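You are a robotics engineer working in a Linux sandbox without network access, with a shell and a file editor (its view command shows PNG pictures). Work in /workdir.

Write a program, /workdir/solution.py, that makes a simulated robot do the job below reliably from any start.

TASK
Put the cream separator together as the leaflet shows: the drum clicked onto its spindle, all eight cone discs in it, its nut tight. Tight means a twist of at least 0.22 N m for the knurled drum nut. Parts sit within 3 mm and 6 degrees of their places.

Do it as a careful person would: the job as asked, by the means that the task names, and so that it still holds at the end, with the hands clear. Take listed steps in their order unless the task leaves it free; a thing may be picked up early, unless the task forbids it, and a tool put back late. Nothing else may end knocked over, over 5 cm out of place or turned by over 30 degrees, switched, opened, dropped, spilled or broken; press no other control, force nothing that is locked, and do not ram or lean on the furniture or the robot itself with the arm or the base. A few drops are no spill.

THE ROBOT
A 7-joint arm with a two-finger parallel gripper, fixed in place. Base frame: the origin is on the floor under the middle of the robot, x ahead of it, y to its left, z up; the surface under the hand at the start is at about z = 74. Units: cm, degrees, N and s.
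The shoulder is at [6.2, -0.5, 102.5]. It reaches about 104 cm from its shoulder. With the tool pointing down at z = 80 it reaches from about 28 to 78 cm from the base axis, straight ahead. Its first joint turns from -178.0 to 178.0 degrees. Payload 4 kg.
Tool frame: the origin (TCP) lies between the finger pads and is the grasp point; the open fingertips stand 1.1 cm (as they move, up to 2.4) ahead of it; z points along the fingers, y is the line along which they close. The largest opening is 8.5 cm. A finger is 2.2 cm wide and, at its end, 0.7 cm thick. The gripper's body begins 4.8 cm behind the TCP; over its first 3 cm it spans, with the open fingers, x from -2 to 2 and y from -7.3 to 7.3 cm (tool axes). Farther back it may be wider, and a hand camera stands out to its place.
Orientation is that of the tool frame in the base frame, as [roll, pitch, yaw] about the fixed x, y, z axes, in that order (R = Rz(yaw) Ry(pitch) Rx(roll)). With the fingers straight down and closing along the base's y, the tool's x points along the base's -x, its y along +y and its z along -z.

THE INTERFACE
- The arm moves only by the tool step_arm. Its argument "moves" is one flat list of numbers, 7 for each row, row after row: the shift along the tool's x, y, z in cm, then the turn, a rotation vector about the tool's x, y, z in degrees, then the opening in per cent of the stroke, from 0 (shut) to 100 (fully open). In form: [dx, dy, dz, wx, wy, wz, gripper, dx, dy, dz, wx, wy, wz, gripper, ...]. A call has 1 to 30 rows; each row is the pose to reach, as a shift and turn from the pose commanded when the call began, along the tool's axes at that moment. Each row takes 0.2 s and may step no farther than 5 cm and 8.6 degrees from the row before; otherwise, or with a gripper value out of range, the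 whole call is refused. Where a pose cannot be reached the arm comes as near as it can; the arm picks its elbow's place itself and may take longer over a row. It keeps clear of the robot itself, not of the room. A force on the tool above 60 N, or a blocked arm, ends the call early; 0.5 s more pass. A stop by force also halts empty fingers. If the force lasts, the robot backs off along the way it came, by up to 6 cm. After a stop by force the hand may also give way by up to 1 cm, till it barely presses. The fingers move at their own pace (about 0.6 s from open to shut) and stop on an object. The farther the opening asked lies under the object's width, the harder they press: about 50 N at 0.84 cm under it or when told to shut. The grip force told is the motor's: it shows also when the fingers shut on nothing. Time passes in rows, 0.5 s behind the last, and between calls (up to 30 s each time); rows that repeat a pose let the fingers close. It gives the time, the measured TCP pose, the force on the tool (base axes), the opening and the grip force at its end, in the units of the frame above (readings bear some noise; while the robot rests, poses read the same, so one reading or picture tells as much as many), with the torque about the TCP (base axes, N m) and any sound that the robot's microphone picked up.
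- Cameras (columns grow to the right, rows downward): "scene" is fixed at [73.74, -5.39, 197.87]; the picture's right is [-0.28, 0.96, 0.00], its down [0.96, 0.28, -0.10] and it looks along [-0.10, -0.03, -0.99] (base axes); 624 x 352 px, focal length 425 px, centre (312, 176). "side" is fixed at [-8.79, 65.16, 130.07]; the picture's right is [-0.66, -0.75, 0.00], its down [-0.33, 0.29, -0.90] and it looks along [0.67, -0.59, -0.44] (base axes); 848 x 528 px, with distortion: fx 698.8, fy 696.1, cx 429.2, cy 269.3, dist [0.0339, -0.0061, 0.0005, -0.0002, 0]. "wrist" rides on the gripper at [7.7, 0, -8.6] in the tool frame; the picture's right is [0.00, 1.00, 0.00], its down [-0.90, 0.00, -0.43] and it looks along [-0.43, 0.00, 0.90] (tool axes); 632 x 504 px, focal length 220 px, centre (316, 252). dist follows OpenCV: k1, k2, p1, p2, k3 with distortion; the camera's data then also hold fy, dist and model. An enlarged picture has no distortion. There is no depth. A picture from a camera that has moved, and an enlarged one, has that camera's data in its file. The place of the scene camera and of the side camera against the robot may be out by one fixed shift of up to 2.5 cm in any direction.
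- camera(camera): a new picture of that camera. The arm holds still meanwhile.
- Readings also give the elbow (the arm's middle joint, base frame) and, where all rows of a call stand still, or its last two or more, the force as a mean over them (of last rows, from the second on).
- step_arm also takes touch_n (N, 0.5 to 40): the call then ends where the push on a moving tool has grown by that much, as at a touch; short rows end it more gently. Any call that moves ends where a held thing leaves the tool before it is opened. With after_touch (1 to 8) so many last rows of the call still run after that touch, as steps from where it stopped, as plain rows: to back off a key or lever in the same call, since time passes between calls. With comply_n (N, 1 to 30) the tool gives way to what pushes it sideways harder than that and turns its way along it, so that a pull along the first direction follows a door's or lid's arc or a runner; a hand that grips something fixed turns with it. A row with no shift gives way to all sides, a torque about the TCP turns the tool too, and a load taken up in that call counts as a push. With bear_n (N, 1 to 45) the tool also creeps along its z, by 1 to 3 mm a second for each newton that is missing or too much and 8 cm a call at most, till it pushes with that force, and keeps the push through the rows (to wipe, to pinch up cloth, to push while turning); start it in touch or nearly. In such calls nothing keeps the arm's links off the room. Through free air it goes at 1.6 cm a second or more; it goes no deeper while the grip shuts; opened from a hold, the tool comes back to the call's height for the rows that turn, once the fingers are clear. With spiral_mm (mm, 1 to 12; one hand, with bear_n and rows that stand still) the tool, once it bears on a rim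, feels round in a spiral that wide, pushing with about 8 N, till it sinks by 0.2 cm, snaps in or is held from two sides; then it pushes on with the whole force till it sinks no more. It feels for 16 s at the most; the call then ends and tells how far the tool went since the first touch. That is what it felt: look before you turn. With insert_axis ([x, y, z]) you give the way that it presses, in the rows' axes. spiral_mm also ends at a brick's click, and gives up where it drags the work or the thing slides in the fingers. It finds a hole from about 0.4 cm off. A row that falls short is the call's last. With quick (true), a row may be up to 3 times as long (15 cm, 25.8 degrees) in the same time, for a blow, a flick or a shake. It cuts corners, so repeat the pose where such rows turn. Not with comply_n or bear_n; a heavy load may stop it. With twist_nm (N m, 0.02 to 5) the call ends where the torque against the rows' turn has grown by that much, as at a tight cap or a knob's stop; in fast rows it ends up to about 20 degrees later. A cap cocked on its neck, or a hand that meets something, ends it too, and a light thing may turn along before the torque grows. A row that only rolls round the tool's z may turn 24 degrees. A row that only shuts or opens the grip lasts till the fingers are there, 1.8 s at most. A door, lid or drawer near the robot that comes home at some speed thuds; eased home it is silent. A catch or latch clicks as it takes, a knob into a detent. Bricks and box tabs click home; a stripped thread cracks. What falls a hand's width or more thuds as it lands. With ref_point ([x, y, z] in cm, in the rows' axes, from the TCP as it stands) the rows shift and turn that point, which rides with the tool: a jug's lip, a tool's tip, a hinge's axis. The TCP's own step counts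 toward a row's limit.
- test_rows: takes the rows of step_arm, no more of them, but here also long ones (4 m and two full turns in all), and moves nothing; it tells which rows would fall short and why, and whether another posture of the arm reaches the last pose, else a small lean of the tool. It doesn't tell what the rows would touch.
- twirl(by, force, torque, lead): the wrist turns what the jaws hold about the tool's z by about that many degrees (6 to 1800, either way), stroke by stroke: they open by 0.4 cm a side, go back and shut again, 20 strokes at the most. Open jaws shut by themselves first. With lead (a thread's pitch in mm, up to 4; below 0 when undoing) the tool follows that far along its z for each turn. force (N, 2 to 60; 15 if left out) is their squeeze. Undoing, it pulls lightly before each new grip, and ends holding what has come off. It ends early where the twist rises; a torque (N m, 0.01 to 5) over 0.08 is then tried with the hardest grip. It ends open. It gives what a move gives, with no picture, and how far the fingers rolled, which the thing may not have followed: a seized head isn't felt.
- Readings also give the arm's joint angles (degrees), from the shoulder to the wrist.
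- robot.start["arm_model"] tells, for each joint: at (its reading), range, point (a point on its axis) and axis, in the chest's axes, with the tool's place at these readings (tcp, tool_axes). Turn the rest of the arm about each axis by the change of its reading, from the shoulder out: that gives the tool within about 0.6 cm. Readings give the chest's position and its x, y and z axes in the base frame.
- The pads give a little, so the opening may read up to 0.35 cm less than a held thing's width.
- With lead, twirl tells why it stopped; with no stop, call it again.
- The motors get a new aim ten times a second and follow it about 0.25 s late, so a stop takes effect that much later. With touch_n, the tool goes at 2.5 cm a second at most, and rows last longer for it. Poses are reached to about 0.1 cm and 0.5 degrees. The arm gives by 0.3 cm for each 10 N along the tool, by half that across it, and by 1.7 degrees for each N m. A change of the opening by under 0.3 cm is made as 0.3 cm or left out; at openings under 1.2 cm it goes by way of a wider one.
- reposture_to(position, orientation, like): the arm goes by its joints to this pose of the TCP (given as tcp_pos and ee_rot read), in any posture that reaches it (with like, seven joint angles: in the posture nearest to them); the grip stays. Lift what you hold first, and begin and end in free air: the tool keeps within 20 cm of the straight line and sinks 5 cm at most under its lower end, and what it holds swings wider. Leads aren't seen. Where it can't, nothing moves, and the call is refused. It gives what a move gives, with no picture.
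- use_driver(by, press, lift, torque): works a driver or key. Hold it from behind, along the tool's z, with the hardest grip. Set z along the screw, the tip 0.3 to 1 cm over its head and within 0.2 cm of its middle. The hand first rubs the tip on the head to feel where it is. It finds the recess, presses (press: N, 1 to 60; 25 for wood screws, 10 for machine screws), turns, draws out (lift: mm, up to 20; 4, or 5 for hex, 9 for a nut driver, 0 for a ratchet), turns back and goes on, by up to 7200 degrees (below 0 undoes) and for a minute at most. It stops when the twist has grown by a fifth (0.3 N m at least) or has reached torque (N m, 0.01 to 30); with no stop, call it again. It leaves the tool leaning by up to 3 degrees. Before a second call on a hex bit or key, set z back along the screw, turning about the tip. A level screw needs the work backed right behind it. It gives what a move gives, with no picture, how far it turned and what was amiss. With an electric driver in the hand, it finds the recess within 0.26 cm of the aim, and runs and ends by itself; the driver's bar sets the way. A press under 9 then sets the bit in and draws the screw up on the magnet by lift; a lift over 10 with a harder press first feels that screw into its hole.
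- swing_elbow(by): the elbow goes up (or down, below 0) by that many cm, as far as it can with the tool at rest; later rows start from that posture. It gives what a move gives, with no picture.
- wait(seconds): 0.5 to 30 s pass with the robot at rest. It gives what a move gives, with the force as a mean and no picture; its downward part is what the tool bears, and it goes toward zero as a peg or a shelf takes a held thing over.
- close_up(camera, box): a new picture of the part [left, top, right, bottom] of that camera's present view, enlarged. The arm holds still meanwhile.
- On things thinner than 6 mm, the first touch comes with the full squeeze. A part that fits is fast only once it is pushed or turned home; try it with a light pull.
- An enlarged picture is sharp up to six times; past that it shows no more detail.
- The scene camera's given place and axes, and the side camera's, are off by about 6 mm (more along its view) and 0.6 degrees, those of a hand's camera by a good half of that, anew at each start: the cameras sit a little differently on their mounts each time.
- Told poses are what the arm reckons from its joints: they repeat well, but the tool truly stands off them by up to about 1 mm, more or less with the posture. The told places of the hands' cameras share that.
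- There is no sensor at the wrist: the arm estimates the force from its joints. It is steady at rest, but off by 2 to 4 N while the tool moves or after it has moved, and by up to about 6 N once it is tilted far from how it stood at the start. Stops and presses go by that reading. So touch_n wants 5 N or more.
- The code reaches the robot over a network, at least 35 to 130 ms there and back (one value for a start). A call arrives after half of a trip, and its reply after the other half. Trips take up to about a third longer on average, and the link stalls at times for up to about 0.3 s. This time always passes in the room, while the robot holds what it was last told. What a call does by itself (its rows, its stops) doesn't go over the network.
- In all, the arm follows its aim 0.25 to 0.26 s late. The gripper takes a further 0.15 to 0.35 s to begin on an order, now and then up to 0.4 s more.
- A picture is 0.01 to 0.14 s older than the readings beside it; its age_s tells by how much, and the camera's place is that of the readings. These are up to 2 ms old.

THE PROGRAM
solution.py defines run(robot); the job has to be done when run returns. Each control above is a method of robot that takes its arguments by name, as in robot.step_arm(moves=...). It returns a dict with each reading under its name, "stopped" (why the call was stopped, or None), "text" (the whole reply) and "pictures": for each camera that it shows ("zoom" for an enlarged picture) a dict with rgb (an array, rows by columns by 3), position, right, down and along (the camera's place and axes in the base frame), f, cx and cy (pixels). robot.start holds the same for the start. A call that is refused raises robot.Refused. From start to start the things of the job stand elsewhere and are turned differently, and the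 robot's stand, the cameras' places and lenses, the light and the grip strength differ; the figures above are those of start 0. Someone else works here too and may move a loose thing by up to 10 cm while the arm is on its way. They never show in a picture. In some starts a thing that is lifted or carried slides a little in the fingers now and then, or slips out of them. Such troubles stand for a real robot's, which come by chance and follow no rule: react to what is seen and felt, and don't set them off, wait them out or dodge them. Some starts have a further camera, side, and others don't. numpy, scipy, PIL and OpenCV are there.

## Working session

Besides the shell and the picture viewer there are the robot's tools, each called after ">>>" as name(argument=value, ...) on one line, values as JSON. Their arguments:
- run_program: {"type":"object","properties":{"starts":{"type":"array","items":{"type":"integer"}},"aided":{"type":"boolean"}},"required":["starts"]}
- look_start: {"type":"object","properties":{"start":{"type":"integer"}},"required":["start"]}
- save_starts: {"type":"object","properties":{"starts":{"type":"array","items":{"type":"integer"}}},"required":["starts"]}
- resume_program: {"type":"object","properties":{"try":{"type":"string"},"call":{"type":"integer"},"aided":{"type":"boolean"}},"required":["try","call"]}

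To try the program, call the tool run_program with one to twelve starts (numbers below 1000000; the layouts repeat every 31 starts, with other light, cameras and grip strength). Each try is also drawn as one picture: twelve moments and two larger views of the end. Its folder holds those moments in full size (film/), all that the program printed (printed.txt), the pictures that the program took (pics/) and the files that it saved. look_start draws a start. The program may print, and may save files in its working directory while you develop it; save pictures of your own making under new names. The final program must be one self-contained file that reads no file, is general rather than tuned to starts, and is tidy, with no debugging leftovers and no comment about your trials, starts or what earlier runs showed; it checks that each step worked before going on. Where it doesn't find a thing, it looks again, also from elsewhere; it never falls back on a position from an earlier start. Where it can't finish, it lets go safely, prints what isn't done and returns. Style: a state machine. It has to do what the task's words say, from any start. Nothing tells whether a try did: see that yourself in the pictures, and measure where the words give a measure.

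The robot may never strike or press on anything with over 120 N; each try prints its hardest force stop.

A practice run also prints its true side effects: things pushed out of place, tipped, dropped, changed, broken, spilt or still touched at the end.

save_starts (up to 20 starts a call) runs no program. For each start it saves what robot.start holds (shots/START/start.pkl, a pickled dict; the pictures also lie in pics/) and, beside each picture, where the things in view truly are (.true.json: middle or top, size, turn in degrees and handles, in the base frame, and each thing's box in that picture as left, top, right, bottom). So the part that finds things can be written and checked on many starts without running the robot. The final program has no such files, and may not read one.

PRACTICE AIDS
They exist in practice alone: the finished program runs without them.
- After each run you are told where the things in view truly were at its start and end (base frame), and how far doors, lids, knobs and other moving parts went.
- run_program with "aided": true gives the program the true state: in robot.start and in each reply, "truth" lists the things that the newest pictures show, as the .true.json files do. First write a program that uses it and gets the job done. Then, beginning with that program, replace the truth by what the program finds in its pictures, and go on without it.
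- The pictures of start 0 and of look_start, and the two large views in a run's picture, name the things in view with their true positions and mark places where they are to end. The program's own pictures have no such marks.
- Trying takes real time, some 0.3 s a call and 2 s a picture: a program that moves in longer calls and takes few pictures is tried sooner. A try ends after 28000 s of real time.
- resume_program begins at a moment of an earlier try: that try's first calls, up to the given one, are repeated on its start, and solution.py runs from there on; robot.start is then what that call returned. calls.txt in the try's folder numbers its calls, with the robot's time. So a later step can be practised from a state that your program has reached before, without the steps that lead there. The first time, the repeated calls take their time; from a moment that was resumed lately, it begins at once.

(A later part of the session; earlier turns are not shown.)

```bash
cd /workdir && cat src/p4_arm.py src/p5_plan.py
```

```text
# ---------------------------------------------------------------- the arm

SHOULDER = np.array([6.0, 0.0, 102.5])
UPPER_ARM, FOREARM, WRIST_TO_TCP = 42.1, 31.45, 30.95
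FOREARM_RADIUS = 7.0        # with room for an elbow that swings aside
JOINT_LIMITS = np.array([175, 126, 175, 145, 175, 117, 175.0])
REACH = 71.8                # of the wrist from the shoulder, short of a stretched elbow


def pose_at(joints):
    upper = about_z(joints[0]) @ about_y(joints[1])
    fore = upper @ about_z(-joints[2]) @ about_y(joints[3])
    tool = fore @ about_z(-joints[4]) @ about_y(joints[5]) @ about_z(180 - joints[6])
    return Pose(tool, SHOULDER + UPPER_ARM * upper[:, 2] + FOREARM * fore[:, 2] + WRIST_TO_TCP * tool[:, 2])


def wrist_of(tool):
    return tool.p - WRIST_TO_TCP * tool.axis - SHOULDER


def posture(tool):
    """The joint angles for a tool pose, with the elbow up; None if it is out of reach."""
    wrist = wrist_of(tool)
    span = np.linalg.norm(wrist)
    if not 20 < span < REACH or np.hypot(*wrist[:2]) < 12:
        return None
    elbow = np.degrees(np.arccos((span ** 2 - UPPER_ARM ** 2 - FOREARM ** 2) / (2 * UPPER_ARM * FOREARM)))
    shoulder = angle_between(wrist / span, UP) - np.degrees(np.arcsin(FOREARM * np.sin(np.radians(elbow)) / span))
    hand = (about_z(bearing(wrist)) @ about_y(shoulder + elbow)).T @ tool.R @ about_z(180)
    roll = wrap(2 * bearing(hand[:, 2])) / 2
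    bent = about_z(-roll) @ hand
    pitch = np.degrees(np.arctan2(bent[0, 2], bent[2, 2]))
    joints = np.array([bearing(wrist), shoulder, 0, elbow, -roll, pitch, -bearing((about_y(-pitch) @ bent)[:, 0])])
    return joints if np.all(np.abs(joints) < JOINT_LIMITS - 5) else None


def forearm(joints):
    """Points along the forearm."""
    elbow = SHOULDER + UPPER_ARM * (about_z(joints[0]) @ about_y(joints[1]))[:, 2]
    return np.linspace(elbow, SHOULDER + wrist_of(pose_at(joints)), 7)


def strain(joints):
    """A cost for postures near the joints' limits or with a stretched elbow."""
    margins = np.append(JOINT_LIMITS - np.abs(joints), joints[3] - 15)
    return np.sum(np.maximum(0, 1 - margins / 30) ** 2) * 3 + (joints[6] / 180) ** 2 + (joints[4] / 120) ** 2


def within_reach(tool):
    """The pose itself, or the nearest one at its height that the wrist reaches."""
    wrist = wrist_of(tool)
    out = np.hypot(*wrist[:2])
    nearest, farthest = np.sqrt(np.maximum(np.array([29.0, REACH - 0.5]) ** 2 - wrist[2] ** 2, 15.0 ** 2))
    return tool.shifted((np.clip(out, nearest, farthest) - out) * unit(wrist * [1, 1, 0]))


def subdivided(poses, step, angle):
    """The poses that follow the first one, filled in so that no step is longer than given."""
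    filled = []
    for a, b in zip(poses, poses[1:]):
        count = int(max(1, *np.ceil(np.array(a.gap(b)) / [step, angle])))
        filled += [a.toward(b, k / count) for k in range(1, count + 1)]
    return filled


class Arm:
    """The robot's controls, in terms of tool poses in the base frame."""

    def __init__(self, robot):
        self.robot = robot
        self.reply = robot.wait(seconds=0.5)
        self.lens = robot.camera(camera='wrist')['pictures']['wrist']
        self.mount = Mount(self.reply, self.lens)
        self.aim = self.pose
        self.opening = FULL_OPENING

    @property
    def pose(self):
        return tool_pose(self.reply)

    @property
    def joints(self):
        return np.array(self.reply['joint angles'], float)

    @property
    def width(self):
        return self.reply['width']

    def call(self, control, **arguments):
        """Runs a control after which the arm's aim is where it stands."""
        try:
            self.reply = getattr(self.robot, control)(**arguments)
        except self.robot.Refused as refusal:
            raise Setback(f'{control} was refused: {refusal}')
        self.aim = self.pose
        return self.reply

    def follow(self, poses, step=3.0, angle=6.0, **options):
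        """Moves through the poses. Returns why it was stopped on the way, if it was."""
        waiting = subdivided([self.aim, *poses], step, angle)
        while waiting:
            batch, waiting = waiting[:30], waiting[30:]
            rows = [[*self.aim.to_local(pose.p), *turn_vector(self.aim.R.T @ pose.R), 100 * self.opening / FULL_OPENING]
                    for pose in batch]
            stopped = self.call('step_arm', moves=[float(value) for row in rows for value in row], **options)['stopped']
            if stopped:
                return stopped
            if np.all(np.array(batch[-1].gap(self.pose)) < [0.25, 1.2]):
                self.aim = batch[-1].toward(self.pose, 0.3)
        return None

    def go(self, *poses, **options):
        """Moves through the poses, with nothing expected in the way."""
        for way in (poses, poses[-1:], poses[-1:]):
            stopped = self.follow(way, **options)
            if stopped:
                raise Setback(f'the arm was stopped: {stopped}')
            if np.all(np.array(poses[-1].gap(self.pose)) < [0.6, 3.0]):
                return
            self.follow([self.aim])
        raise Setback('the arm did not get to its place')

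    def settle(self, pose):
        """Goes to a pose and makes up for what is missing."""
        self.go(pose, step=1.5)
        for _ in range(2):
            if np.any(np.array(pose.gap(self.pose)) > [0.08, 0.6]):
                self.go(self.aim * self.pose.inverse() * self.pose.toward(pose, 0.8))

    def rise(self, height):
        """Goes up to a height, or as near to it as the arm gets."""
        if self.pose.p[2] < height:
            self.follow([within_reach(self.pose.raised(height - self.pose.p[2]))], step=1.5, touch_n=15)

    def rest(self):
        """Lets the arm come to rest, so that its reading holds for the next picture."""
        self.reply = self.robot.wait(seconds=0.5)

    def set_opening(self, opening):
        self.opening = float(np.clip(opening, 0, FULL_OPENING))
        self.follow([self.aim] * 2)

    def repost(self, pose):
        """Goes by the joints to a pose in free air, with the elbow up."""
        angles = Rotation.from_matrix(pose.R).as_euler('xyz', degrees=True)
        if posture(pose) is None:
            raise Setback('a place is out of reach')
        self.call('reposture_to', position=pose.p.tolist(), orientation=angles.tolist(), like=posture(pose).tolist())

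    def picture(self, points=None):
        """A picture of the hand camera, enlarged to the points if some are given."""
        box = np.array([[72, 0], [560, 389.0]])
        if points is not None:
            lens, seen = self.lens, (self.pose * self.mount.pose).to_local(points)
            size = np.array(lens['rgb'].shape[1::-1])
            pixels = np.clip([lens['cx'], lens['cy']] + lens['f'] * seen[:, :2] / np.maximum(seen[:, 2:], 1), 0, size)
            half = size / 2 * np.clip((np.ptp(pixels, axis=0) / size).max(), 0.2, 1)
            middle = np.clip((pixels.min(0) + pixels.max(0)) / 2, half, size - half)
            box = np.array([middle - half, middle + half])
        reply = self.robot.close_up(camera='wrist', box=[int(round(value)) for value in box.ravel()])
        return Picture(reply['pictures']['zoom'], self.mount, self.width)

    def picture_of(self, body, margin=1.5):
        skin = body.pose.to_world(body.shape.skin)
        return self.picture(skin + margin * unit(skin - body.middle))

    def viewpoint(self, point, distance, yaw=0.0, lean=12.0, aside=0.0):
        """A tool pose from which the camera sees a point. At a lean of 12 it looks straight down on it."""
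        R = about_z(bearing(point - SHOULDER) + 180 + yaw) @ DOWN @ about_y(lean)
        sight = R @ about_y(-12) @ turn([aside, 0, 0]) @ UP
        return within_reach(Pose(R, point - distance * sight - R @ self.mount.told.p))


# ---------------------------------------------------------------- planning

def room(points, radii, things):
    """The least gap between some balls and the things or the table."""
    gaps = [(points[..., 2] - radii).min() - TABLE]
    rough = points.reshape(-1, 3)[::min(7, points.size // 30 + 1)]
    for thing in things:
        if thing.distance(rough).min() < 9:
            gaps.append((thing.distance(points) - radii).min())
    return min(gaps)


def hand_room(tools, opening, things, spare=0.25):
    """The least gap round the hand at these poses. All but its fingers need some room to spare."""
    fingers, rest = hand_balls(round(opening, 1))
    balls = np.concatenate([fingers, rest + [0, 0, 0, spare]])
    return room(np.stack([tool.to_world(balls[:, :3]) for tool in tools]), balls[:, 3], things)


def part_room(poses, shape, things):
    return room(np.stack([pose.to_world(shape.skin) for pose in poses]), 0.0, things)


def least_cost(start, goal, grip, lean, tip):
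    """What a move costs at the least, for the tool's tilt at its two ends."""
    tilts = np.array([start.tilt, goal.tilt + tip]) - abs(lean)
    return np.sum((tilts / 25) ** 2) + 2 * grip.cost + (tip / 20) ** 2 if np.abs(tilts).max() < 80 else np.inf


@dataclass(frozen=True)
class Hold:
    """A grip, the side from which it is taken, and the tool's lean about the line on which it closes."""
    grip: Grip
    side: float
    lean: float

    @property
    def on_pad(self):
        """The place of contact in the tool's frame."""
        return np.array([-np.sign(self.lean) * self.grip.corner, 0, fingertip(self.grip.width) - self.grip.bite])

    @property
    def tool(self):
        """The tool's pose in the part's frame."""
        R = about_z(self.side) @ DOWN @ about_y(self.lean)
        contact = about_z(self.side) @ [0, self.grip.radius, self.grip.height]
        return Pose(R, contact - R @ self.on_pad)

    def suits(self, shape):
        """Whether the shut hand meets the part with its pads alone."""
        aloft = upright(0, 0, 10 * TABLE)
        return hand_room([aloft * self.tool], self.grip.width, [Body(shape, aloft)], spare=0) > -0.35

    def tipped(self, shape, pose, angle):
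        """An upright pose, tipped about the rim of its foot so that the tool leans less by that angle."""
        side, way = about_z(self.side), np.sign(self.lean)
        return pose * Pose(side @ about_y(-way * angle) @ side.T, np.zeros(3)).about(side @ [-way * shape.foot, 0, 0])


@dataclass
class Station:
    """Where the hand takes a part or lets it go."""
    hold: Hold
    rest: Pose          # how the part rests there
    part: Pose          # how it is held there, which differs if it is let go tipped and falls onto its foot
    rise: float         # how high over it the hand comes and leaves
    drop: float         # how far over its place the part is let go, as the hand gets no lower
    cost: float

    @property
    def tool(self):
        return self.part * self.hold.tool


def squared(body, yaw=0.0):
    """The pose of a body whose heading does not matter, spun to a yaw or, if it is tilted, so that its y is level."""
    pose = body.pose
    if body.shape.nose:
        return pose
    return pose.spun(yaw - bearing(pose.R[:, 0]) if abs(pose.axis[2]) > 0.997 else bearing(pose.R[2]) + 180)


class Planner:
    """Chooses holds that suit both ends of a move, and ways on which nothing is touched."""

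    def __init__(self, scene):
        self.scene = scene

    @staticmethod
    def station(shape, rest, hold, rise, things, drops, tip):
        pose = hold.tipped(shape, rest, tip)
        tool = pose * hold.tool
        if abs(tool.R[2, 1]) > 0.7 or tool.axis[2] > 0.05:
            return None
        postures = [posture(tool), posture(tool.raised(rise))]
        if any(joints is None for joints in postures) or room(forearm(postures[0]), FOREARM_RADIUS, things) < 0:
            return None
        for drop in np.arange(drops[0], drops[1] + 0.1, 0.4):
            if all(hand_room([tool.raised(drop)], opening, things) > 0.1 for opening in (hold.grip.open, hold.grip.width)):
                break
        else:
            return None
        way = [tool.raised(height) for height in np.linspace(drop, rise, 7)]
        gap = hand_room(way, hold.grip.open, things)
        if gap < 0.1 or hand_room(way, hold.grip.open, [Body(shape, pose.raised(drop))]) < 0.05:
            return None
        cost = max(map(strain, postures)) + (angle_between(-tool.axis, UP) / 25) ** 2 + 0.5 * drop + 0.5 / min(gap, 2.0)
        cost += hold.grip.cost + (tip / 20) ** 2
        cost += min(max(0, -hold.lean) / 12, 5)     # the camera sees best from above
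        cost += 8 * tool.R[2, 1] ** 2               # jaws that close level leave the part where it lies
        return Station(hold, rest, pose, rise, drop, cost)

    def stations(self, body, grip, lean, rise, things, drops=(0, 0), tip=0):
        """The stations for a grip and a lean, from all sides that work."""
        pose = squared(body, bearing(self.scene.board.pose.R[:, 0]))
        found = (self.station(body.shape, pose, Hold(grip, side, lean), rise, things, drops, tip) for side in range(0, 360, 15))
        return [station for station in found if station]

    def moves(self, body, goals, rise, drops=(0, 0), max_lean=180, tips=(0,)):
        """Yields the best pair of stations for each of the goals to which a body can be moved."""
        shape, things, picks = body.shape, self.scene.things(but=body), {}
        grips = [replace(grip, radius=radius) for grip in shape.grips for radius in {grip.radius, -grip.radius}]
        options = [(grip, lean, tip) for grip in grips for size in grip.leans for lean in {size, -size} for tip in tips
                   if tip <= size <= max_lean and Hold(grip, 0, lean).suits(shape)]
        for goal in goals:
            best = np.inf, None
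            for least, (grip, lean, tip) in sorted(((least_cost(body.pose, goal, *option), option) for option in options),
                                                   key=lambda entry: entry[0]):
                if least >= best[0] - 0.5:
                    break
                if (grip, lean) not in picks:
                    picks[grip, lean] = self.stations(body, grip, lean, PICK_RISE, things)
                places = picks[grip, lean] and self.stations(
                    Body(shape, goal), grip, lean, rise, things, TIPPED_DROPS if tip else drops, tip)
                for pick, place in itertools.product(picks[grip, lean], places):
                    if (not shape.nose or pick.hold.side == place.hold.side) and pick.cost + place.cost < best[0]:
                        best = pick.cost + place.cost, (pick, place)
            if best[1]:
                yield best[1]

    def first_move(self, body, goals, onward, **options):
        """The move to the first of the goals from which onward(body) finds a plan, or None."""
        moves = self.moves(body, goals, STOPOVER_RISE, **options)
        return next((move for move in moves if self.supposing(body, move[1].rest, onward)), None)

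    def free_spots(self, body, radius):
        """Places on the bare table with that much room round them, the handiest first."""
        scene, plan = self.scene, self.scene.plan
        inside = ndimage.distance_transform_edt(scene.top)[::10, ::10] * Plan.CELL
        places = np.dstack([plan.xy[::10, ::10], np.full(inside.shape, TABLE + 0.5)])
        gaps = np.min([inside + 1] + [thing.distance(places + z * UP) for thing in scene.things(but=body)
                                      for z in (0, 3, 7)], axis=0)
        cost = (np.abs(np.linalg.norm(places[..., :2] - SHOULDER[:2], axis=-1) - 52) / 6) ** 2 \
            + np.linalg.norm(places - body.middle, axis=-1) / 15 - np.minimum(gaps - radius, 7) / 1.5
        spots = []
        for place in places[gaps > radius][np.argsort(cost[gaps > radius])]:
            if all(np.linalg.norm(place[:2] - spot) > 7 for spot in spots):
                spots.append(place[:2])
        return spots[:6]

    def stopover(self, body, onward):
        """A move that stands a part on the table, or the ring on its rack, so that onward(body) finds a plan."""
        shape = body.shape
        if shape is RING:
            return self.first_move(body, [upright(*rack) for kind, rack in self.scene.racks if kind is RING], onward)
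        yaws = bearing(body.pose.R[:, 0]) + np.array([0, 60, -60, 120, -120, 180] if shape.nose else [0])
        goals = [upright(*spot, TABLE, yaw) for spot in self.free_spots(body, shape.radius + (5.0 if shape.blocks else 2.0))
                 for yaw in yaws]
        squat = body.pose.tilt > 60 and shape.toppling > 55
        tips = [tip for tip in (0, 20, 35, 50, 60) if tip < shape.toppling - 8] if squat else [0]
        return self.first_move(body, goals, onward, tips=tips)

    def turnabout(self, body, onward):
        """A move that takes a part that is not upright into the open, so that onward(body) finds a plan."""
        shape, goals = body.shape, []
        spots = self.free_spots(body, max(shape.height / 2, shape.radius) + 2)[:3]
        for rest, spot in itertools.product(shape.rests()[1:], spots):
            for yaw in (90, -90, 0, 45, -45) if rest.tilt < 179 or shape.nose else (0,):
                goal = upright(0, 0, TABLE, bearing(spot - SHOULDER[:2]) + yaw) * rest
                goals.append(goal.shifted([*(spot - Body(shape, goal).middle[:2]), 0]))
        return self.first_move(body, goals, onward, drops=(0, 1.2))

    def clearing(self, body, onward):
        """A loose neighbour that keeps onward(body) from finding a plan, and a move that takes it out of the way."""
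        near = sorted((other for other in self.scene.loose if other is not body and other.shape not in ON_BOARD),
                      key=lambda other: other.distance(body.middle[None])[0])
        for other in near[:3]:
            if self.supposing(other, other.pose.raised(-50), lambda _: onward(body)):
                move = self.stopover(other, lambda _: onward(body))
                if move:
                    return other, move
        return body, None

    @staticmethod
    def supposing(body, pose, plan):
        """What a plan would be if the body stood at that pose."""
        kept, body.pose = body.pose, pose
        try:
            return plan(body)
        finally:
            body.pose = kept

    def route(self, start, joints, goal, opening, held=None):
        """Tool poses that lead up, across by the joints, and down to the goal. held is a body in the tool's frame."""
        things, target = self.scene.things(), posture(goal)
        if target is None:
            raise Setback('a place is out of reach')
        if np.linalg.norm((goal.p - start.p)[:2]) > 10:
            things.append(LOOSE_LAYER)
        count = int(np.abs(target - joints).max() / 6) + 2
        across = [start, *(pose_at(between) for between in np.linspace(joints, target, count)[1:-1]), goal]
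        for level in np.arange(min(start.p[2], goal.p[2]), TABLE + 58, 1.5):
            way = [within_reach(tool.raised(max(0.0, level - tool.p[2]))) for tool in across]
            tools = [way[0], *subdivided(way, 2.0, 8.0)]
            if hand_room(tools, opening, things) > 1.2 and (
                    held is None or part_room([tool * held.pose for tool in tools], held.shape, things) > 1.0):
                return [way[0], *way, way[-1], goal]
        raise Setback('no free way was found')


PICK_RISE, STOPOVER_RISE = 6.0, 4.0
TIPPED_DROPS = (0.0, 2.4)
LOOSE_LAYER = Block(upright(0, 0, TABLE), (400, 400, 9.0))     # in which a thing may have been moved unseen
```

```bash
cd /workdir && cat src/p6_job.py
```

```text
# ---------------------------------------------------------------- the job

@dataclass
class Step:
    """A part and its place: the height of its foot over the housing's, and its heading from the label."""
    shape: Shape
    height: float
    heading: float = 0.0
    drops: tuple = (0.0, 0.0)   # how far it may slide down the drum's tube by itself, at least and at most
    entry: float = 0.8          # how far over its place the close fit begins
    proud: float = 0.0          # how far over its place it comes to rest until it is fastened


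DISC_PITCH = 0.6
STEPS = [
    Step(DRUM, 6.3, entry=1.5, proud=0.6), Step(RING, 8.55, drops=(0.55, 2.6)),
    *(Step(DISC, 9.15 + k * DISC_PITCH, drops=(0.2, 4.6), entry=7.15 - k * DISC_PITCH) for k in range(8)),
    Step(NECKED, 9.15 + 8 * DISC_PITCH, drops=(0.0, 0.8), entry=2.35),
    Step(HOOD, 9.1, entry=1.3), Step(NUT, 17.9, proud=0.8),
    Step(MILK, 9.5, heading=-60), Step(CREAM, 17.1, heading=60), Step(CHAMBER, 19.9), Step(FLOAT, 20.2),
    Step(TANK, 22.9), Step(PLUG, 23.2, entry=1.5, proud=1.4)]
SEARCH_ORDER = [TANK, MILK, CREAM, CHAMBER, NECKED, RING, FLOAT, PLUG, HOOD, NUT, DISC, DRUM]
NUT_TORQUE, NUT_PITCH = 0.35, 1.75
SURE = 0.6                      # the support from which a fit is believed
SEARCH_REACH = 7.0
TRIES = 4                       # setbacks that one step may have
MOVES = 16                      # and moves that it may take


class State(Enum):
    SURVEY = auto()
    CHOOSE = auto()
    SEARCH = auto()
    PLAN = auto()
    APPROACH = auto()
    GRASP = auto()
    CARRY = auto()
    SET = auto()
    FASTEN = auto()
    RELEASE = auto()
    CHECK = auto()
    JUDGE = auto()
    RECOVER = auto()
    FINISH = auto()


class Job:
    """The state machine. Each state is a method that returns the next state."""

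    def __init__(self, robot):
        self.arm = Arm(robot)
        self.scene = Scene()
        self.planner = Planner(self.scene)
        self.steps = list(STEPS)
        self.part = None            # the body that is being worked on
        self.pick = self.place = None
        self.final = False          # whether this move ends in the part's place
        self.held = None            # the part, in the tool's frame
        self.lost_at = None         # where it left the hand by mishap
        self.aside = np.zeros(3)    # the shift with which the last disc slid onto the tube
        self.setbacks = 0           # in the present step
        self.moves = 0              # likewise

    def run(self):
        state = State.SURVEY
        while state is not None:
            try:
                state = getattr(self, state.name.lower())()
            except Setback as setback:
                print(f'{state.name.lower()}: {setback}')
                self.setbacks += 1
                state = State.FINISH if self.setbacks > TRIES + 1 else State.RECOVER

    # ------------------------------------------------------------ states

    def survey(self):
        """Looks over the whole table, each time from other places, and finds the parts that are still to go in."""
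        arm, scene = self.arm, self.scene
        arm.opening = 0.0
        arm.rise(max([body.top + 9 for body in scene.stack] + [TABLE + 30]))
        ahead, height, count = ((47, 44, 4), (48, 41, 5), (43, 43, 6))[self.setbacks % 3]
        views = [Pose(about_z(180) @ DOWN @ about_y(13), np.array([ahead, y, TABLE + height]))
                 for y in np.linspace(-42, 42, count)]
        arm.repost(views[0])
        pictures = []
        for view in views:
            arm.go(view, step=4.5)
            pictures.append(arm.picture())
        scene.loose = []
        if not scene.board:
            scene.lay_out(pictures)
            self.calibrate()
        scene.lay_out(pictures)
        for shape in SEARCH_ORDER:
            scene.find_standing(shape, self.missing(shape))
        if not scene.board:
            scene.find_fixtures()
        scene.find_fallen([shape for shape in SEARCH_ORDER for _ in range(self.missing(shape))])
        return State.CHOOSE

    def choose(self):
        """Takes the nearest part for the next step, and looks closely at it unless it stands as usual."""
        if not self.steps:
            return State.FINISH
        shape = self.steps[0].shape
        if self.missing(shape):
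            return State.SEARCH
        self.part = part = self.candidates()[0]
        if self.setbacks or shape.nose or part.pose.tilt > 20 or shape in ON_BOARD and not self.scene.is_racked(shape, part.middle):
            self.inspect(part)
        return State.PLAN

    def search(self):
        """Looks for a part that the survey did not show: in its place, where it fell and where something unknown lies."""
        scene, shape, goal = self.scene, self.steps[0].shape, self.goal()
        part = Body(shape, goal)
        places = [np.array([*blob.mean(0), TABLE + 1]) for blob in scene.strays()[:3]]
        if self.lost_at is not None:
            places = [goal.p, np.array([*self.lost_at[:2], TABLE + 1]), *places]
        for place in places:
            pictures = self.views(place + circle(SEARCH_REACH + shape.radius, shape.height / 2, np.arange(0, 360, 20)))
            if place is goal.p and self.is_seen(part, pictures, 0.5, 0.8) and part.pose.p[2] > goal.p[2] - 0.3:
                self.part = part
                self.inspect(part)
                return State.JUDGE
            found = scene.find_near(shape, place, SEARCH_REACH, pictures)
            if found and found.support > 0.7:
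                scene.loose.append(found.body)
                return State.CHOOSE
        raise Setback(f'the {shape.name} was not found')

    def plan(self):
        """Plans the next move: of a part to its place if that can be done in one, else one that prepares for it."""
        self.moves += 1
        for part in [self.part] + [body for body in self.candidates() if body is not self.part]:
            move = self.final_move(part)
            self.final = move is not None
            move = move or self.preparing_move(part)
            if not move:
                part, move = self.planner.clearing(part, lambda body: self.final_move(body) or self.preparing_move(body))
            if move and self.moves <= MOVES:
                self.part, (self.pick, self.place) = part, move
                return State.APPROACH
        raise Setback(f'no hold was found for the {self.part.shape.name}')

    def approach(self):
        """Comes down over the part, looking from three heights."""
        arm, part, pick = self.arm, self.part, self.pick
        arm.opening = pick.hold.grip.open
        high = (within_reach(pick.tool.raised(max(pick.rise, TABLE + level - pick.tool.p[2]))) for level in (18, 15, 12))
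        self.travel(next((tool for tool in high if posture(tool) is not None), pick.tool.raised(pick.rise)))
        self.check_surroundings()
        arm.go(pick.tool.raised(pick.rise), touch_n=12)
        pictures = [arm.picture_of(part, 2.5)]
        self.locate(part, pictures, 1.5)
        arm.go(self.grasp_pose().raised(2.5), touch_n=12)
        pictures.append(arm.picture_of(part))
        self.locate(part, pictures, 0.3)
        return State.GRASP

    def grasp(self):
        arm, part, grip = self.arm, self.part, self.pick.hold.grip
        tool = self.grasp_pose()
        arm.go(tool.raised(2.2))
        arm.go(tool, step=0.4, touch_n=9)
        arm.settle(tool)
        arm.set_opening(grip.width - grip.squeeze)
        self.check_grip()
        self.held = Body(part.shape, arm.pose.inverse() * part.pose)
        self.scene.loose.remove(part)
        arm.go(tool.raised(self.pick.rise), step=1.2)
        self.measure_held()
        return State.CARRY

    def carry(self):
        self.travel(self.set_pose().raised(self.place.rise))
        return State.SET

    def set(self):
        """Lowers the part onto its place. Where it catches, it is lifted, measured anew and tried a little aside."""
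        arm, place = self.arm, self.place
        step = self.steps[0] if self.final else Step(self.part.shape, 0.0)
        for aside in [self.aside, *circle(0.11, 0, [180, 0]), np.zeros(3), *circle(0.12, 0, [120, 240, 60, 300])]:
            self.measure_held()
            tool = self.set_pose().shifted(aside)
            arm.settle(tool.raised(min(place.rise - 0.7, arm.pose.p[2] - tool.p[2])))
            self.lower(tool, place.drop, step.entry)
            self.check_grip()
            if arm.pose.p[2] - tool.p[2] < place.drop + step.proud + (0.35 if self.final else 0.8):
                self.aside = aside * (step.shape is DISC)
                return State.FASTEN if step.proud else State.RELEASE
            arm.go(arm.aim.raised(1.2), step=0.6)
        raise Setback(f'the {self.part.shape.name} catches on its way down')

    def fasten(self):
        """Tightens the nut, or presses the drum or the plug home."""
        arm, shape = self.arm, self.part.shape
        if shape is NUT:
            for _ in range(5):
                if arm.call('twirl', by=1800, force=20, torque=NUT_TORQUE, lead=NUT_PITCH)['stopped']:
                    return State.RELEASE
            raise Setback('the nut did not get tight')
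        for force in (25, 45, 45, 45, 45):
            arm.follow([arm.aim] * 5, bear_n=force, insert_axis=(-UP @ arm.aim.R).tolist())
            if arm.reply.get('heard') if shape is DRUM else self.is_home():
                return State.RELEASE
        raise Setback(f'the {shape.name} did not go home')

    def release(self):
        arm, place = self.arm, self.place
        arm.set_opening(place.hold.grip.open)
        self.held = None
        arm.go(arm.aim.raised(max(place.tool.p[2] + place.rise - arm.aim.p[2], 4.0)), step=1.5)
        return State.CHECK

    def check(self):
        """Sees whether the part is where it was to go."""
        part, goal = self.part, self.place.rest
        part.pose = goal
        if part.shape.nose or not self.is_seen(part, [self.arm.picture_of(part)], 0.5) or self.misfit(part, goal) > 0.8:
            part.pose = goal
            self.inspect(part)
        if self.final:
            return State.JUDGE
        self.scene.loose.append(part)
        return State.PLAN if part.shape is self.steps[0].shape else State.CHOOSE

    def judge(self):
        """Ends the step if its part sits right; if not, the part is taken up again."""
        part, goal = self.part, self.goal()
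        if self.scene.is_known(part, None):
            raise Setback(f'the {part.shape.name} is not in its place')
        if self.misfit(part, goal) < 1:
            self.scene.stack.append(Body(part.shape, goal))
            self.steps.pop(0)
            self.setbacks, self.moves, self.lost_at = 0, 0, None
            return State.CHOOSE
        print(f'check: the {part.shape.name} does not sit right')
        self.setbacks += 1
        self.scene.loose.append(part)
        return State.FINISH if self.setbacks > TRIES else State.PLAN

    def recover(self):
        """Frees the hand and takes it up, for a new start from the survey."""
        arm = self.arm
        if self.held:
            self.lost_at = (arm.pose * self.held.pose).p
            if self.is_gripped():
                self.put_down()
        self.held = None
        if self.pick:
            arm.set_opening(max(arm.width, self.pick.hold.grip.open))
        arm.rise(max([body.top + 9 for body in self.scene.stack] + [TABLE + 30]))
        return State.FINISH if self.setbacks > TRIES else State.SURVEY

    def finish(self):
        self.arm.rise(self.arm.pose.p[2] + 6)
        if self.steps:
            print('not done:', ', '.join(dict.fromkeys(step.shape.name for step in self.steps)))
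        return None

    # ------------------------------------------------------------ looking

    def missing(self, shape):
        return sum(step.shape is shape for step in self.steps) - sum(body.shape is shape for body in self.scene.loose)

    def candidates(self):
        """The loose parts that the next step can use, the nearest first."""
        parts = [body for body in self.scene.loose if body.shape is self.steps[0].shape]
        return sorted(parts, key=lambda body: np.linalg.norm(body.middle - self.scene.stack[0].middle))

    def calibrate(self):
        """Finds the housing, and from several views of it the camera's true place on the hand."""
        arm, scene = self.arm, self.scene
        found = scene.plan.standing(HOUSING, TABLE)
        if not found:
            raise Setback('the housing was not found')
        housing, pictures = found[0][0], []
        scene.stack = [housing]
        for view in ((28, 88, 10, -36), (26, 60, 30, 0), (36, 0, 12, 0), (26, -40, -12, 0), (24, -88, 12, 0)):
            self.travel(arm.viewpoint(housing.pose.p + 8 * UP, *view))
            pictures.append(arm.picture_of(housing))
        found = fit(line_up(housing, pictures), pictures, (1, 1, 0.1, 0.01, 0.01), reach=0.4, free_mount=True)
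        if found.support < 0.75:
            raise Setback('the views of the housing do not agree')
        rim = colours_at(found.body.pose.to_world(circle(6.6, HOUSING.height, np.arange(0, 360, 10))), pictures, [])
        arm.mount.gains *= IVORY / np.exp(tint(np.median(rim, axis=0)))
        housing, score = headed(found.body, pictures)
        if score < 0.25:
            raise Setback('the label of the housing was not made out')
        scene.stack = [housing]

    def check_surroundings(self):
        """Makes sure that the things near the part are still where they were."""
        picture = self.arm.picture()
        for body in self.scene.loose:
            others = self.scene.bodies(but=body)
            near = np.linalg.norm(body.middle - self.part.middle) < body.shape.radius + 14
            if near and in_view(picture, body, others) > 0.7:
                score = best_shift(body, [picture], level_shifts(1.0, 0.15), others)[1]
                if score < 0.25 and not self.setbacks:
                    raise Setback(f'the {body.shape.name} is not where it was')

    def views(self, points, but=None):
        """Pictures of some points from the two sides from which the least of them is hidden."""
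        arm, middle, options = self.arm, points.mean(0), []
        for view in ((-20, 12, -18), (20, 12, 18), (0, -8, 0), (0, 32, 0)):
            tools = (arm.viewpoint(middle, points[:, 2].max() - middle[2] + far, *view) for far in range(24, 45, 4))
            for tool in tools:
                if posture(tool) is not None and hand_room([tool], arm.width, self.scene.things()) > 2:
                    seen = in_sight(points, (tool * arm.mount.pose).p, self.scene.bodies(but)).mean()
                    options.append((min(seen, 0.8), tool))
                    break
        pictures = []
        for _, tool in sorted(options, key=lambda option: -option[0])[:2]:
            self.travel(tool)
            pictures.append(arm.picture(points + 3.0 * unit(points - middle)))
        if not pictures:
            raise Setback('there is no room for a look')
        return pictures

    def inspect(self, body):
        """Takes a closer look at a part, which may lie otherwise than was thought."""
        pictures = self.views(body.pose.to_world(body.shape.skin), but=body)
        found = self.refit(body, pictures, 1.5)
        if found.support < 0.8:
            other = self.scene.find_near(body.shape, body.middle, 3.0, pictures, but=body)
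            if other and other.quality > found.quality + 0.03:
                body.pose = other.body.pose
        self.locate(body, pictures, 1.5)
        if body.shape.nose:
            body.pose = headed(body, pictures, self.scene.bodies(but=body))[0].pose

    def refit(self, body, pictures, reach):
        """The best fit of a resting body within reach of its pose."""
        others, first = self.scene.bodies(but=body), Body(body.shape, squared(body))
        yaws = (0, -3, 3, -6, 6, -10, 10) if 20 < body.pose.tilt < 160 and reach > 1 else (0,)
        trials = [(Body(body.shape, upright(0, 0, 0, yaw).about(body.middle) * first.pose), level_shifts(reach, 0.1)) for yaw in yaws]
        return best_fits([first, *likeliest(trials, pictures, others, 0.08, 3)], pictures, resting_slack(first), others)[0]

    def is_seen(self, body, pictures, reach, support=SURE):
        """Whether the pictures show a body near its pose, which is then corrected."""
        found = self.refit(body, pictures, reach)
        if (found.support < support - 0.15 * (body.pose.tilt > 20)
                or colour_match(found.body, pictures, self.scene.bodies(but=body)) < 0.3):
            return False
        body.pose = self.scene.grounded(found.body)
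        return True

    def locate(self, body, pictures, reach):
        if not self.is_seen(body, pictures, reach):
            raise Setback(f'the {body.shape.name} is not where it should be')

    @staticmethod
    def misfit(body, goal):
        """How far a body is off its goal; 1 is the most that will do."""
        off = goal.to_local(body.pose.p)
        heading = abs(bearing(body.pose.R[:, 0] @ goal.R)) if body.shape.nose else 0.0
        return max(np.hypot(*off[:2]) / 0.3, abs(off[2]) / 0.35, angle_between(body.pose.axis, goal.axis) / 5, heading / 4)

    def is_gripped(self):
        return abs(self.arm.width - self.pick.hold.grip.width + 0.1) < min(0.45, self.pick.hold.grip.width / 2)

    def check_grip(self):
        if not self.is_gripped():
            raise Setback(f'the {self.part.shape.name} is not in the fingers')

    def is_home(self):
        self.measure_held()
        return (self.arm.pose * self.held.pose).p[2] < self.place.part.p[2] + 0.2

    def measure_held(self):
        """Finds out how the part sits in the fingers, in which it may have slid or swung."""
        self.arm.rest()
        self.check_grip()
        hand, hold = self.arm.pose, self.pick.hold
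        body = Body(self.held.shape, hand * self.held.pose)
        pictures = [self.arm.picture_of(body)]
        slides = level_shifts(0.9, 0.1) @ hand.R.T[[0, 2, 1]]
        swings = [hand * Pose(turn([x, y, 0]), np.zeros(3)).about(hold.on_pad) * self.held.pose
                  for x in ((-6, -3, 0, 3, 6) if hold.grip.radius else (0,)) for y in range(-20, 21, 4)]
        guesses = likeliest([(Body(body.shape, pose), slides) for pose in swings], pictures, (), 0.07, 5)
        found, other = (best_fits(bodies, pictures, (0.3, 0.3, 0.3, 3, 3), reach=0.25)[0] for bodies in ([body], guesses))
        found = other if other.quality > found.quality + 0.04 else found
        if found.support < (SURE if abs(hold.lean) < 45 else 0.35):
            raise Setback(f'the {body.shape.name} does not sit right in the fingers')
        self.held = Body(body.shape, hand.inverse() * found.body.pose)

    # ------------------------------------------------------------ moving

    def goal(self):
        step = self.steps[0]
        return self.scene.stack[0].pose.raised(step.height).spun(step.heading)

    def final_move(self, body):
        """The stations for taking a part straight to its place, or None."""
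        if body.shape is DRUM and body.pose.tilt > 20:
            return None
        goal = self.goal()
        rise = max(other.top for other in self.scene.stack) - goal.p[2] + 1.5
        return next(self.planner.moves(body, [goal], rise, self.steps[0].drops, 0 if body.shape is NUT else 48), None)

    def preparing_move(self, body):
        """The stations for a move after which a part is easier to take to its place, or None."""
        def stopover(moved):
            return self.planner.stopover(moved, self.final_move)

        def onward(moved):
            return self.final_move(moved) or stopover(moved)

        return stopover(body) or (self.planner.turnabout(body, onward) if body.pose.tilt > 20 else None)

    def grasp_pose(self):
        """The planned hold, on the part as it was last seen."""
        planned, seen = self.pick.part, self.part.pose
        moved = Pose(swing(planned.axis, seen.axis) @ planned.R, seen.p)
        tool = moved * self.pick.hold.tool
        return Pose(self.pick.tool.R, tool.p) if planned.gap(moved)[1] < 3 else tool

    def set_pose(self):
        """The tool pose that puts the part, as it sits in the fingers, where it is to go."""
        goal, held, planned = self.place.part, self.held.pose, self.place.tool.R
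        R = goal.R @ held.R.T if self.held.shape.nose else swing(planned @ held.axis, goal.axis) @ planned
        return Pose(R, goal.p - R @ held.p)

    def lower(self, tool, end, entry):
        """Goes down to a height over a pose, slowly at the height entry and at the end, unless it touches before."""
        height, way = self.arm.pose.p[2] - tool.p[2], []
        while height > end:
            height -= 0.1 if abs(height - entry - 0.15) < 0.65 else 0.15 if height < end + 0.7 else 0.4
            way.append(tool.raised(max(height, end - 0.05)))
        self.arm.follow(way, touch_n=6.5)

    def put_down(self):
        """Stands what the hand holds on a free spot of the table."""
        arm, shape = self.arm, self.held.shape
        body = Body(shape, arm.pose * self.held.pose)
        for spot in self.planner.free_spots(body, shape.radius + 5.0)[:1]:
            lowest = body.pose.to_world(shape.skin)[:, 2].min()
            tool = arm.pose.shifted([*(spot - body.middle[:2]), TABLE - lowest])
            self.travel(within_reach(tool.raised(4.0)))
            self.lower(tool, -0.5, 0.8)

    def travel(self, goal):
        arm = self.arm
        arm.go(*self.planner.route(arm.pose, arm.joints, goal, max(arm.opening, arm.width), self.held))


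def run(robot):
    Job(robot).run()
```

```bash
cd /workdir && cat src/z_debug.py sm.py t5.py scn.py mkexp.py
```

```text
# ================================================================ development only
import pickle as _pk, time as _tm, builtins as _bi
from PIL import Image as _Im
np.set_printoptions(precision=2, suppress=True, linewidth=200)
_log = open('log.txt', 'w', buffering=1)
_n = {'pic': 0, 'call': 2, 'job': None}
def L(*a): _bi.print(*a, file=_log)
def print(*a): L('PRINT', *a); _bi.print(*a)
_call = Arm.call
def call(self, control, **a):
    want = None
    if control == 'step_arm':
        m = a['moves'][-7:]; want = self.aim * Pose(turn(m[3:6]), np.array(m[:3]))
    r = _call(self, control, **a); _n['call'] += 1
    if control == 'twirl' or (r['stopped'] and 'changed by as much' not in r['stopped']): L('STOP', r['stopped'], r['wrist_torque'])
    opts = {k: v for k, v in a.items() if k not in ('moves', 'position', 'orientation', 'like')}
    extra = [l for l in r['text'].split('\n') if not l.startswith(('time', 'tcp_pos', 'ee_rot', 'contact_f', 'wrist_t', 'width', 'grasp_f', 'joint', 'elbow', 'chest'))]
    L('  c%d t%.0f %s%s %s p%s%s F%s w%.2f/%.0f q%s %s' % (_n['call'], r['time'], control[:5], len(a.get('moves', [])) // 7 or '', opts or '', self.pose.p - 74 * UP,
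      '' if want is None else ' e%s %.1f' % (self.pose.p - want.p, want.gap(self.pose)[1]), np.round(r['contact_force']).astype(int), r['width'], r['grasp_force'], np.round(self.joints).astype(int), ' | '.join(extra)[:400]))
    return r
Arm.call = call
_rest = Arm.rest
def rest(self): _rest(self); _n['call'] += 1
Arm.rest = rest
_pic = Arm.picture
def picture(self, points=None):
    p = _pic(self, points); _n['pic'] += 1; _n['call'] += 1; p.n = _n['pic']
    _Im.fromarray(p.rgb).save('i%03d.jpg' % p.n, quality=95)
    c = p.hand * p.mount.told
    _pk.dump(dict(position=c.p, right=c.R[:, 0], down=c.R[:, 1], along=c.R[:, 2], f=p.f, cx=p.centre[0] + .5, cy=p.centre[1] + .5, width=self.width, err=(p.mount.error.R, p.mount.error.p), told=(p.mount.told.R, p.mount.told.p), gains=p.mount.gains), open('i%03d.pkl' % p.n, 'wb'))
    return p
Arm.picture = picture
_fit = fit
_fits = []
_quiet = [0]
def _note(f, body, pictures, others, tag='fit'):
    j = _n['job']; b = f.body
    rel = b.pose.p - j.scene.stack[0].pose.p if j.scene.stack else b.pose.p
    L('  %s %s i%s sup %.2f q%.2f n%d p%s rel%s moved%s tilt %.1f' % (tag, b.shape.name, [p.n for p in pictures], f.support, f.quality, f.count, b.pose.p - 74 * UP, rel, b.pose.p - body.pose.p, b.pose.tilt))
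    _fits.append((b.shape.name, [p.n for p in pictures], b.pose.R, b.pose.p, f.support, [(o.shape.name, o.pose.R, o.pose.p) for o in others]))
    _pk.dump(_fits, open('fits.pkl', 'wb'))
def fit(body, pictures, slack, others=(), reach=0.4, **k):
    f = _fit(body, pictures, slack, others, reach, **k)
    if not _quiet[0] and (len(pictures) < 4 or k.get('free_mount') or f.support > .4): _note(f, body, pictures, others)
    return f
_bf = best_fits
def best_fits(guesses, pictures, slack, others=(), reach=0.3):
    import sys
    _quiet[0] += 1; r = _bf(guesses, pictures, slack, others, reach); _quiet[0] -= 1
    who = sys._getframe(1).f_code.co_name
    if who == 'refit': _note(r[0], guesses[0], pictures, others)
    elif who == '<genexpr>': _n.setdefault('mh', []).append((r[0], guesses[0], pictures))
    return r
_mh = Job.measure_held
def measure_held(self):
    _n['mh'] = []
    try: _mh(self)
    finally:
        if len(_n['mh']) == 2:
            (a, g, ps), (b, _, _) = _n['mh']; _note(b if b.quality > a.quality + 0.04 else a, g, ps, ())
            if b.quality > a.quality + 0.04: L('  SLID q %.2f -> %.2f' % (a.quality, b.quality), self.arm.pose.R.T @ (b.body.middle - g.middle))
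Job.measure_held = measure_held
_fn = Scene.find_near
def find_near(self, shape, point, reach, pictures, but=None):
    t = _tm.process_time(); r = _fn(self, shape, point, reach, pictures, but)
    if r: _note(r, Body(shape, upright(*point)), pictures, self.bodies(but), 'fit near %.0fs' % (_tm.process_time() - t))
    else: L('  nothing near', point)
    return r
Scene.find_near = find_near
_bs = best_shift
def best_shift(body, pictures, shifts, others=(), **k):
    import sys
    r = _bs(body, pictures, shifts, others, **k)
    if sys._getframe(1).f_code.co_name == 'check_surroundings': L('  near %s i%d %.2f' % (body.shape.name, pictures[0].n, r[1]))
    return r
_cm = colour_match
def colour_match(*a):
    r = _cm(*a)
    if r < 0.8: L('  colour %.2f' % r)
    return r
_hd = headed
def headed(body, pictures, *a, **k):
    r = _hd(body, pictures, *a, **k); L('  headed %s %.1f score %.2f' % (body.shape.name, bearing(r[0].pose.R[:, 0]), r[1]))
    return r
def _wrap_state(name):
    f = getattr(Job, name)
    def g(self):
        _n['job'] = self; t = _tm.process_time()
        L('%s %s (c%d)' % (name.upper(), self.steps[0].shape.name if self.steps else '', _n['call']))
        if name in ('choose', 'plan') and self.steps and (name == 'plan' or _n.get('fresh')):
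            sc = self.scene; enc = lambda t: ('block', t.pose.R, t.pose.p, t.size) if isinstance(t, Block) else (t.shape.name, t.pose.R, t.pose.p)
            _pk.dump(dict(stack=[enc(t) for t in sc.stack], loose=[enc(t) for t in sc.loose], fixtures=[enc(t) for t in sc.fixtures], top=np.packbits(sc.top), shape=sc.top.shape, racks=[(s.name, p) for s, p in sc.racks]), open('scene_c%03d.pkl' % _n['call'], 'wb'))
        _n['fresh'] = name == 'survey'
        r = f(self)
        if name == 'plan': L('  plan final=%s %s | %s side %s drop %s rise %.1f cost %.1f %.1f cpu %.1f' % (self.final, '%s side %d lean %d r%.0f h%.1f tilt %.0f>%.0f' % (self.part.shape.name, self.pick.hold.side, self.pick.hold.lean, self.pick.hold.grip.radius, self.pick.hold.grip.height, self.pick.part.tilt, self.place.part.tilt), self.place.part.p, self.place.hold.side, self.place.drop, self.place.rise, self.pick.cost, self.place.cost, _tm.process_time() - t))
        if name == 'survey': L('  mount', self.arm.mount.error.p, turn_vector(self.arm.mount.error.R), 'housing', self.scene.stack[0].pose.p, 'label %.0f' % bearing(self.scene.stack[0].pose.R[:, 0]), [(b.shape.name, np.round(b.pose.p[:2]).tolist(), round(b.pose.tilt)) for b in self.scene.loose])
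        if name == 'set' and self.aside.any(): L('  ASIDE', self.aside)
        if name in ('grasp', 'set') and self.held: L('  held', self.held.pose.p - self.pick.hold.tool.inverse().p, '%.1f' % angle_between(self.held.pose.axis, self.pick.hold.tool.inverse().axis))
        return r
    setattr(Job, name, g)
for _s in State:
    if hasattr(Job, _s.name.lower()): _wrap_state(_s.name.lower())
"""sm.py RUNGLOB : a short account of runs"""
import sys,glob,re
for d in sorted(glob.glob('/workdir/runs/'+sys.argv[1]),key=lambda d:(d.split('_start')[0],int(d.split('start')[1]))):
    L=open(d+'/log.txt').read().split('\n'); out=[]; st=''; pic=0
    for k,l in enumerate(L):
        m=re.search(r' i\[(?:\d+, )*(\d+)\]',l)
        if m: pic=int(m.group(1))
        if re.match(r'[A-Z]{3,} ',l) and not l.startswith(('PRINT','STOP')): st=l; tries=0
        part=' '.join(st.split()[1:-1])
        if l.startswith('PRINT'): out.append('!%s @%s i%d'%(l[6:70],st.split()[-1],pic))
        if 'plan final=False' in l: out.append('stop(%s)'%part)
        if st.startswith('SET') and "touch_n': 6.5" in l and 'step_' in l and 'changed by' in l and re.match(r'  c\d+ t\d+ step_[23] ',L[k+1]): out.append('catch(%s)'%part.split()[0])
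        if 'ASIDE' in l: out.append(re.sub(r'\s+',' ',l.strip())[6:])
        if 'twirl' in l and l.startswith('  c') and 'rose to' in l: out.append('tight')
        if 'heard' in l: out.append('heard '+l.split('heard:')[1].strip()[:12])
        if st.startswith('CHECK') and part in('plug','drum nut','rubber ring') and l.startswith('  fit') and L[k+1].startswith(('CHOOSE','FINISH')): out.append(part.split()[-1]+re.sub(r'\s+',' ',re.search(r'rel(\[.*?\])',l).group(1))+re.search(r'tilt (\S+)',l).group(1))
    print(d.split('/')[-1],'; '.join(out))
"""t5.py scenes : planner dry run"""
from scn import *
import sys,os
np.set_printoptions(precision=1,suppress=True,linewidth=200)
SHOW=os.environ.get('SHOW','').split(','); N=int(os.environ.get('N',99))
for i in sys.argv[1:]:
    J=job(i); sc=J.scene; out=[]; t0=time.time()
    for _ in range(N):
        if not J.steps: break
        try:
            st=S.State.CHOOSE
            for k in range(8):
                if st is S.State.CHOOSE: J.choose()
                t=time.time(); J.plan()
                if J.part.shape.name in SHOW or not J.final or J.pick.cost+J.place.cost>9: out.append('%s%s h%.1f l%d s%d d%.1f c%.0f+%.0f %.0fs'%(J.part.shape.name.split()[0],'' if J.final else '>tip%.0f'%J.place.part.tilt if J.place.rest.tilt<1<J.place.part.tilt else '>lie%.0f'%J.place.part.tilt if J.place.part.tilt>20 else '>stop',J.pick.hold.grip.height,J.pick.hold.lean,J.pick.hold.side,J.place.drop,J.pick.cost,J.place.cost,time.time()-t))
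                J.part.pose=J.place.rest
                if J.final: break
                st=S.State.PLAN if J.part.shape is J.steps[0].shape else S.State.CHOOSE
            sc.loose.remove(J.part)
        except S.Setback as e: out.append('!! %s'%e); sc.loose.remove(J.part)
        sc.stack.append(S.Body(J.steps[0].shape,J.goal())); J.steps.pop(0); J.moves=0
    print(i,'; '.join(out),'[%.0fs]'%(time.time()-t0),flush=True)
"""scene cache: dump(scene)->dict, job(S,dict)->Job"""
from rl import *
def enc(t):
    return ('block',t.pose.R,t.pose.p,t.size) if type(t).__name__=='Block' else (t.shape.name,t.pose.R,t.pose.p)
def dump(sc,steps=None):
    return dict(stack=[enc(t) for t in sc.stack],loose=[enc(t) for t in sc.loose],fixtures=[enc(t) for t in sc.fixtures],top=np.packbits(sc.top),shape=sc.top.shape,racks=[(s.name,p) for s,p in sc.racks])
def dec(e):
    return S.Block(S.Pose(e[1],e[2]),e[3]) if e[0]=='block' else S.Body(shapes[e[0]],S.Pose(e[1],e[2]))
class Rb:
    def wait(s,**k): return s.start
    def camera(s,**k): return s.start
def job(d):
    if isinstance(d,(int,str)): d=pickle.load(open(f'/workdir/scenes/{d}.pkl' if str(d).isdigit() else glob.glob('/workdir/runs/'+d)[0],'rb'))
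    rb=Rb(); rb.start=start(0); J=S.Job(rb); sc=J.scene
    sc.stack,sc.loose,sc.fixtures=([dec(e) for e in d[k]] for k in ('stack','loose','fixtures')); sc.board=sc.fixtures[0]
    sc.racks=[(shapes[n],p) for n,p in d['racks']]
    sc.plan=S.Plan([],(20,-84),(104,84)); sc.top=np.unpackbits(d['top'])[:np.prod(d['shape'])].reshape(d['shape']).astype(bool)
    J.steps=J.steps[len(sc.stack)-1:]; J.inspect=lambda b:None
    return J
if __name__=='__main__':
    import sys
    for name in sys.argv[1:]:
        sc=S.Scene()
        if name.isdigit():
            i=int(name); ps=ovs(S,i); sc.lay_out(ps); H=sc.plan.standing(S.HOUSING,74)[0][0]; H=S.fit(H,ps,(1,1,.1,.01,.01),reach=.8,free_mount=True).body; H.pose=S.upright(*H.pose.p,180); sc.stack=[H]
        else:
            R=Run(name); i=R.i%31; ps=[R.pic(n) for n in range(1,5)]; H=R.fit(5)[0]; H.pose=S.upright(*H.pose.p,180); sc.stack=[H]
        sc.lay_out(ps)
        for sh in S.SEARCH_ORDER: sc.find_standing(sh,8 if sh is S.DISC else 1)
        sc.find_fixtures(); miss=[sh for sh in S.SEARCH_ORDER if sum(b.shape is sh for b in sc.loose)<(8 if sh is S.DISC else 1)]
        sc.find_fallen(list(miss)); print(i,len(sc.loose),flush=True)
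        pickle.dump(dump(sc),open(f'scenes/{i}.pkl','wb'))
"""mkexp.py RUN bodyfile : an experiment that starts from a resumed moment, with the run's camera mount"""
from rl import *
import sys
R=Run(sys.argv[1])
src=''.join(open(f).read() for f in sorted(glob.glob('/workdir/src/p[1-9]*.py')))+open('/workdir/src/z_debug.py').read()
src+=f'''
def mk(robot):
    J=Job(robot); _n['job']=J; m=J.arm.mount; m.gains=np.float32({R.m.gains.tolist()})
    m.told=Pose(np.array({R.m.told.R.tolist()}),np.array({R.m.told.p.tolist()})); m.error=Pose(np.array({R.m.error.R.tolist()}),np.array({R.m.error.p.tolist()}))
    return J
'''+open(sys.argv[2]).read()
open('/workdir/solution.py','w').write(src)
```

```bash
cd /workdir && (timeout 560 python3 t5.py 0 1 2 3 4 5 6 7 8 9 10 > v/a.txt 2>&1 & timeout 560 python3 t5.py 11 12 13 14 15 16 17 18 19 20 > v/b.txt 2>&1; wait); cat v/a.txt v/b.txt
```

```text
0 drum>lie106 h7.2 l106 s180 d0.0 c1+1 1s; drum>stop h6.2 l74 s180 d0.0 c5+11 0s; rubber h0.2 l40 s270 d1.8 c4+7 4s [23s]
1 drum>stop h7.2 l74 s195 d0.0 c7+11 0s; rubber h0.2 l40 s270 d1.8 c4+7 4s [22s]
2 drum>stop h7.2 l58 s180 d0.0 c5+7 1s; rubber h0.2 l40 s270 d1.8 c4+7 4s; drum>stop h0.8 l8 s165 d0.0 c2+2 1s [23s]
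3 drum>stop h7.2 l66 s180 d0.0 c4+8 1s; rubber h0.2 l40 s270 d1.8 c4+7 4s [23s]
4 drum>stop h7.2 l58 s180 d0.0 c5+6 1s; rubber h0.2 l40 s270 d1.8 c4+7 4s [24s]
5 drum>stop h7.2 l-58 s345 d0.0 c15+11 0s; rubber h0.2 l40 s90 d1.8 c4+7 4s [22s]
6 drum>lie106 h7.2 l106 s195 d0.0 c2+1 1s; drum>stop h6.2 l-66 s15 d0.0 c12+14 0s; rubber h0.2 l40 s90 d1.8 c4+7 4s [23s]
7 drum>stop h6.2 l74 s165 d0.0 c9+11 0s; rubber h0.2 l40 s270 d1.8 c4+7 4s; float>stop h1.5 l16 s225 d0.0 c2+1 2s [24s]
8 rubber h0.2 l40 s270 d1.8 c4+7 4s [21s]
9 drum>stop h7.2 l74 s195 d0.0 c4+10 1s; rubber h0.2 l40 s90 d1.8 c4+7 4s [20s]
10 drum>stop h7.2 l66 s180 d0.0 c4+8 0s; rubber h0.2 l40 s270 d1.8 c4+6 2s [19s]
11 drum>stop h7.2 l58 s180 d0.0 c6+6 1s; rubber h0.2 l40 s270 d1.8 c4+7 4s [23s]
12 drum>lie106 h7.2 l106 s165 d0.0 c3+1 1s; drum>stop h7.2 l74 s180 d0.0 c2+9 1s; rubber h0.2 l40 s270 d1.8 c4+7 4s [24s]
13 drum>stop h7.2 l66 s195 d0.0 c7+8 1s; rubber h0.2 l40 s270 d1.8 c4+7 4s [22s]
14 rubber h0.2 l40 s270 d1.8 c4+7 2s [19s]
15 drum>lie106 h6.2 l106 s150 d0.0 c10+2 1s; drum>stop h7.2 l58 s180 d0.0 c5+6 1s; rubber h0.2 l40 s90 d1.8 c4+7 2s [20s]
16 drum>stop h6.2 l66 s150 d0.0 c8+9 1s; rubber h0.2 l40 s270 d1.8 c4+7 4s [24s]
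17 rubber h0.2 l40 s270 d1.8 c4+7 2s; drum>stop h0.8 l-8 s330 d0.0 c3+2 1s [19s]
18 drum>stop h7.2 l58 s195 d0.0 c7+6 1s; rubber h0.2 l40 s270 d1.8 c4+7 4s [22s]
19 drum>stop h7.2 l66 s180 d0.0 c5+8 0s; rubber h0.2 l40 s90 d1.8 c4+7 4s [21s]
20 drum>lie106 h6.2 l106 s210 d0.0 c7+2 1s; drum>stop h7.2 l74 s165 d0.0 c4+11 1s; rubber h0.2 l40 s270 d1.8 c4+7 3s [23s]
```

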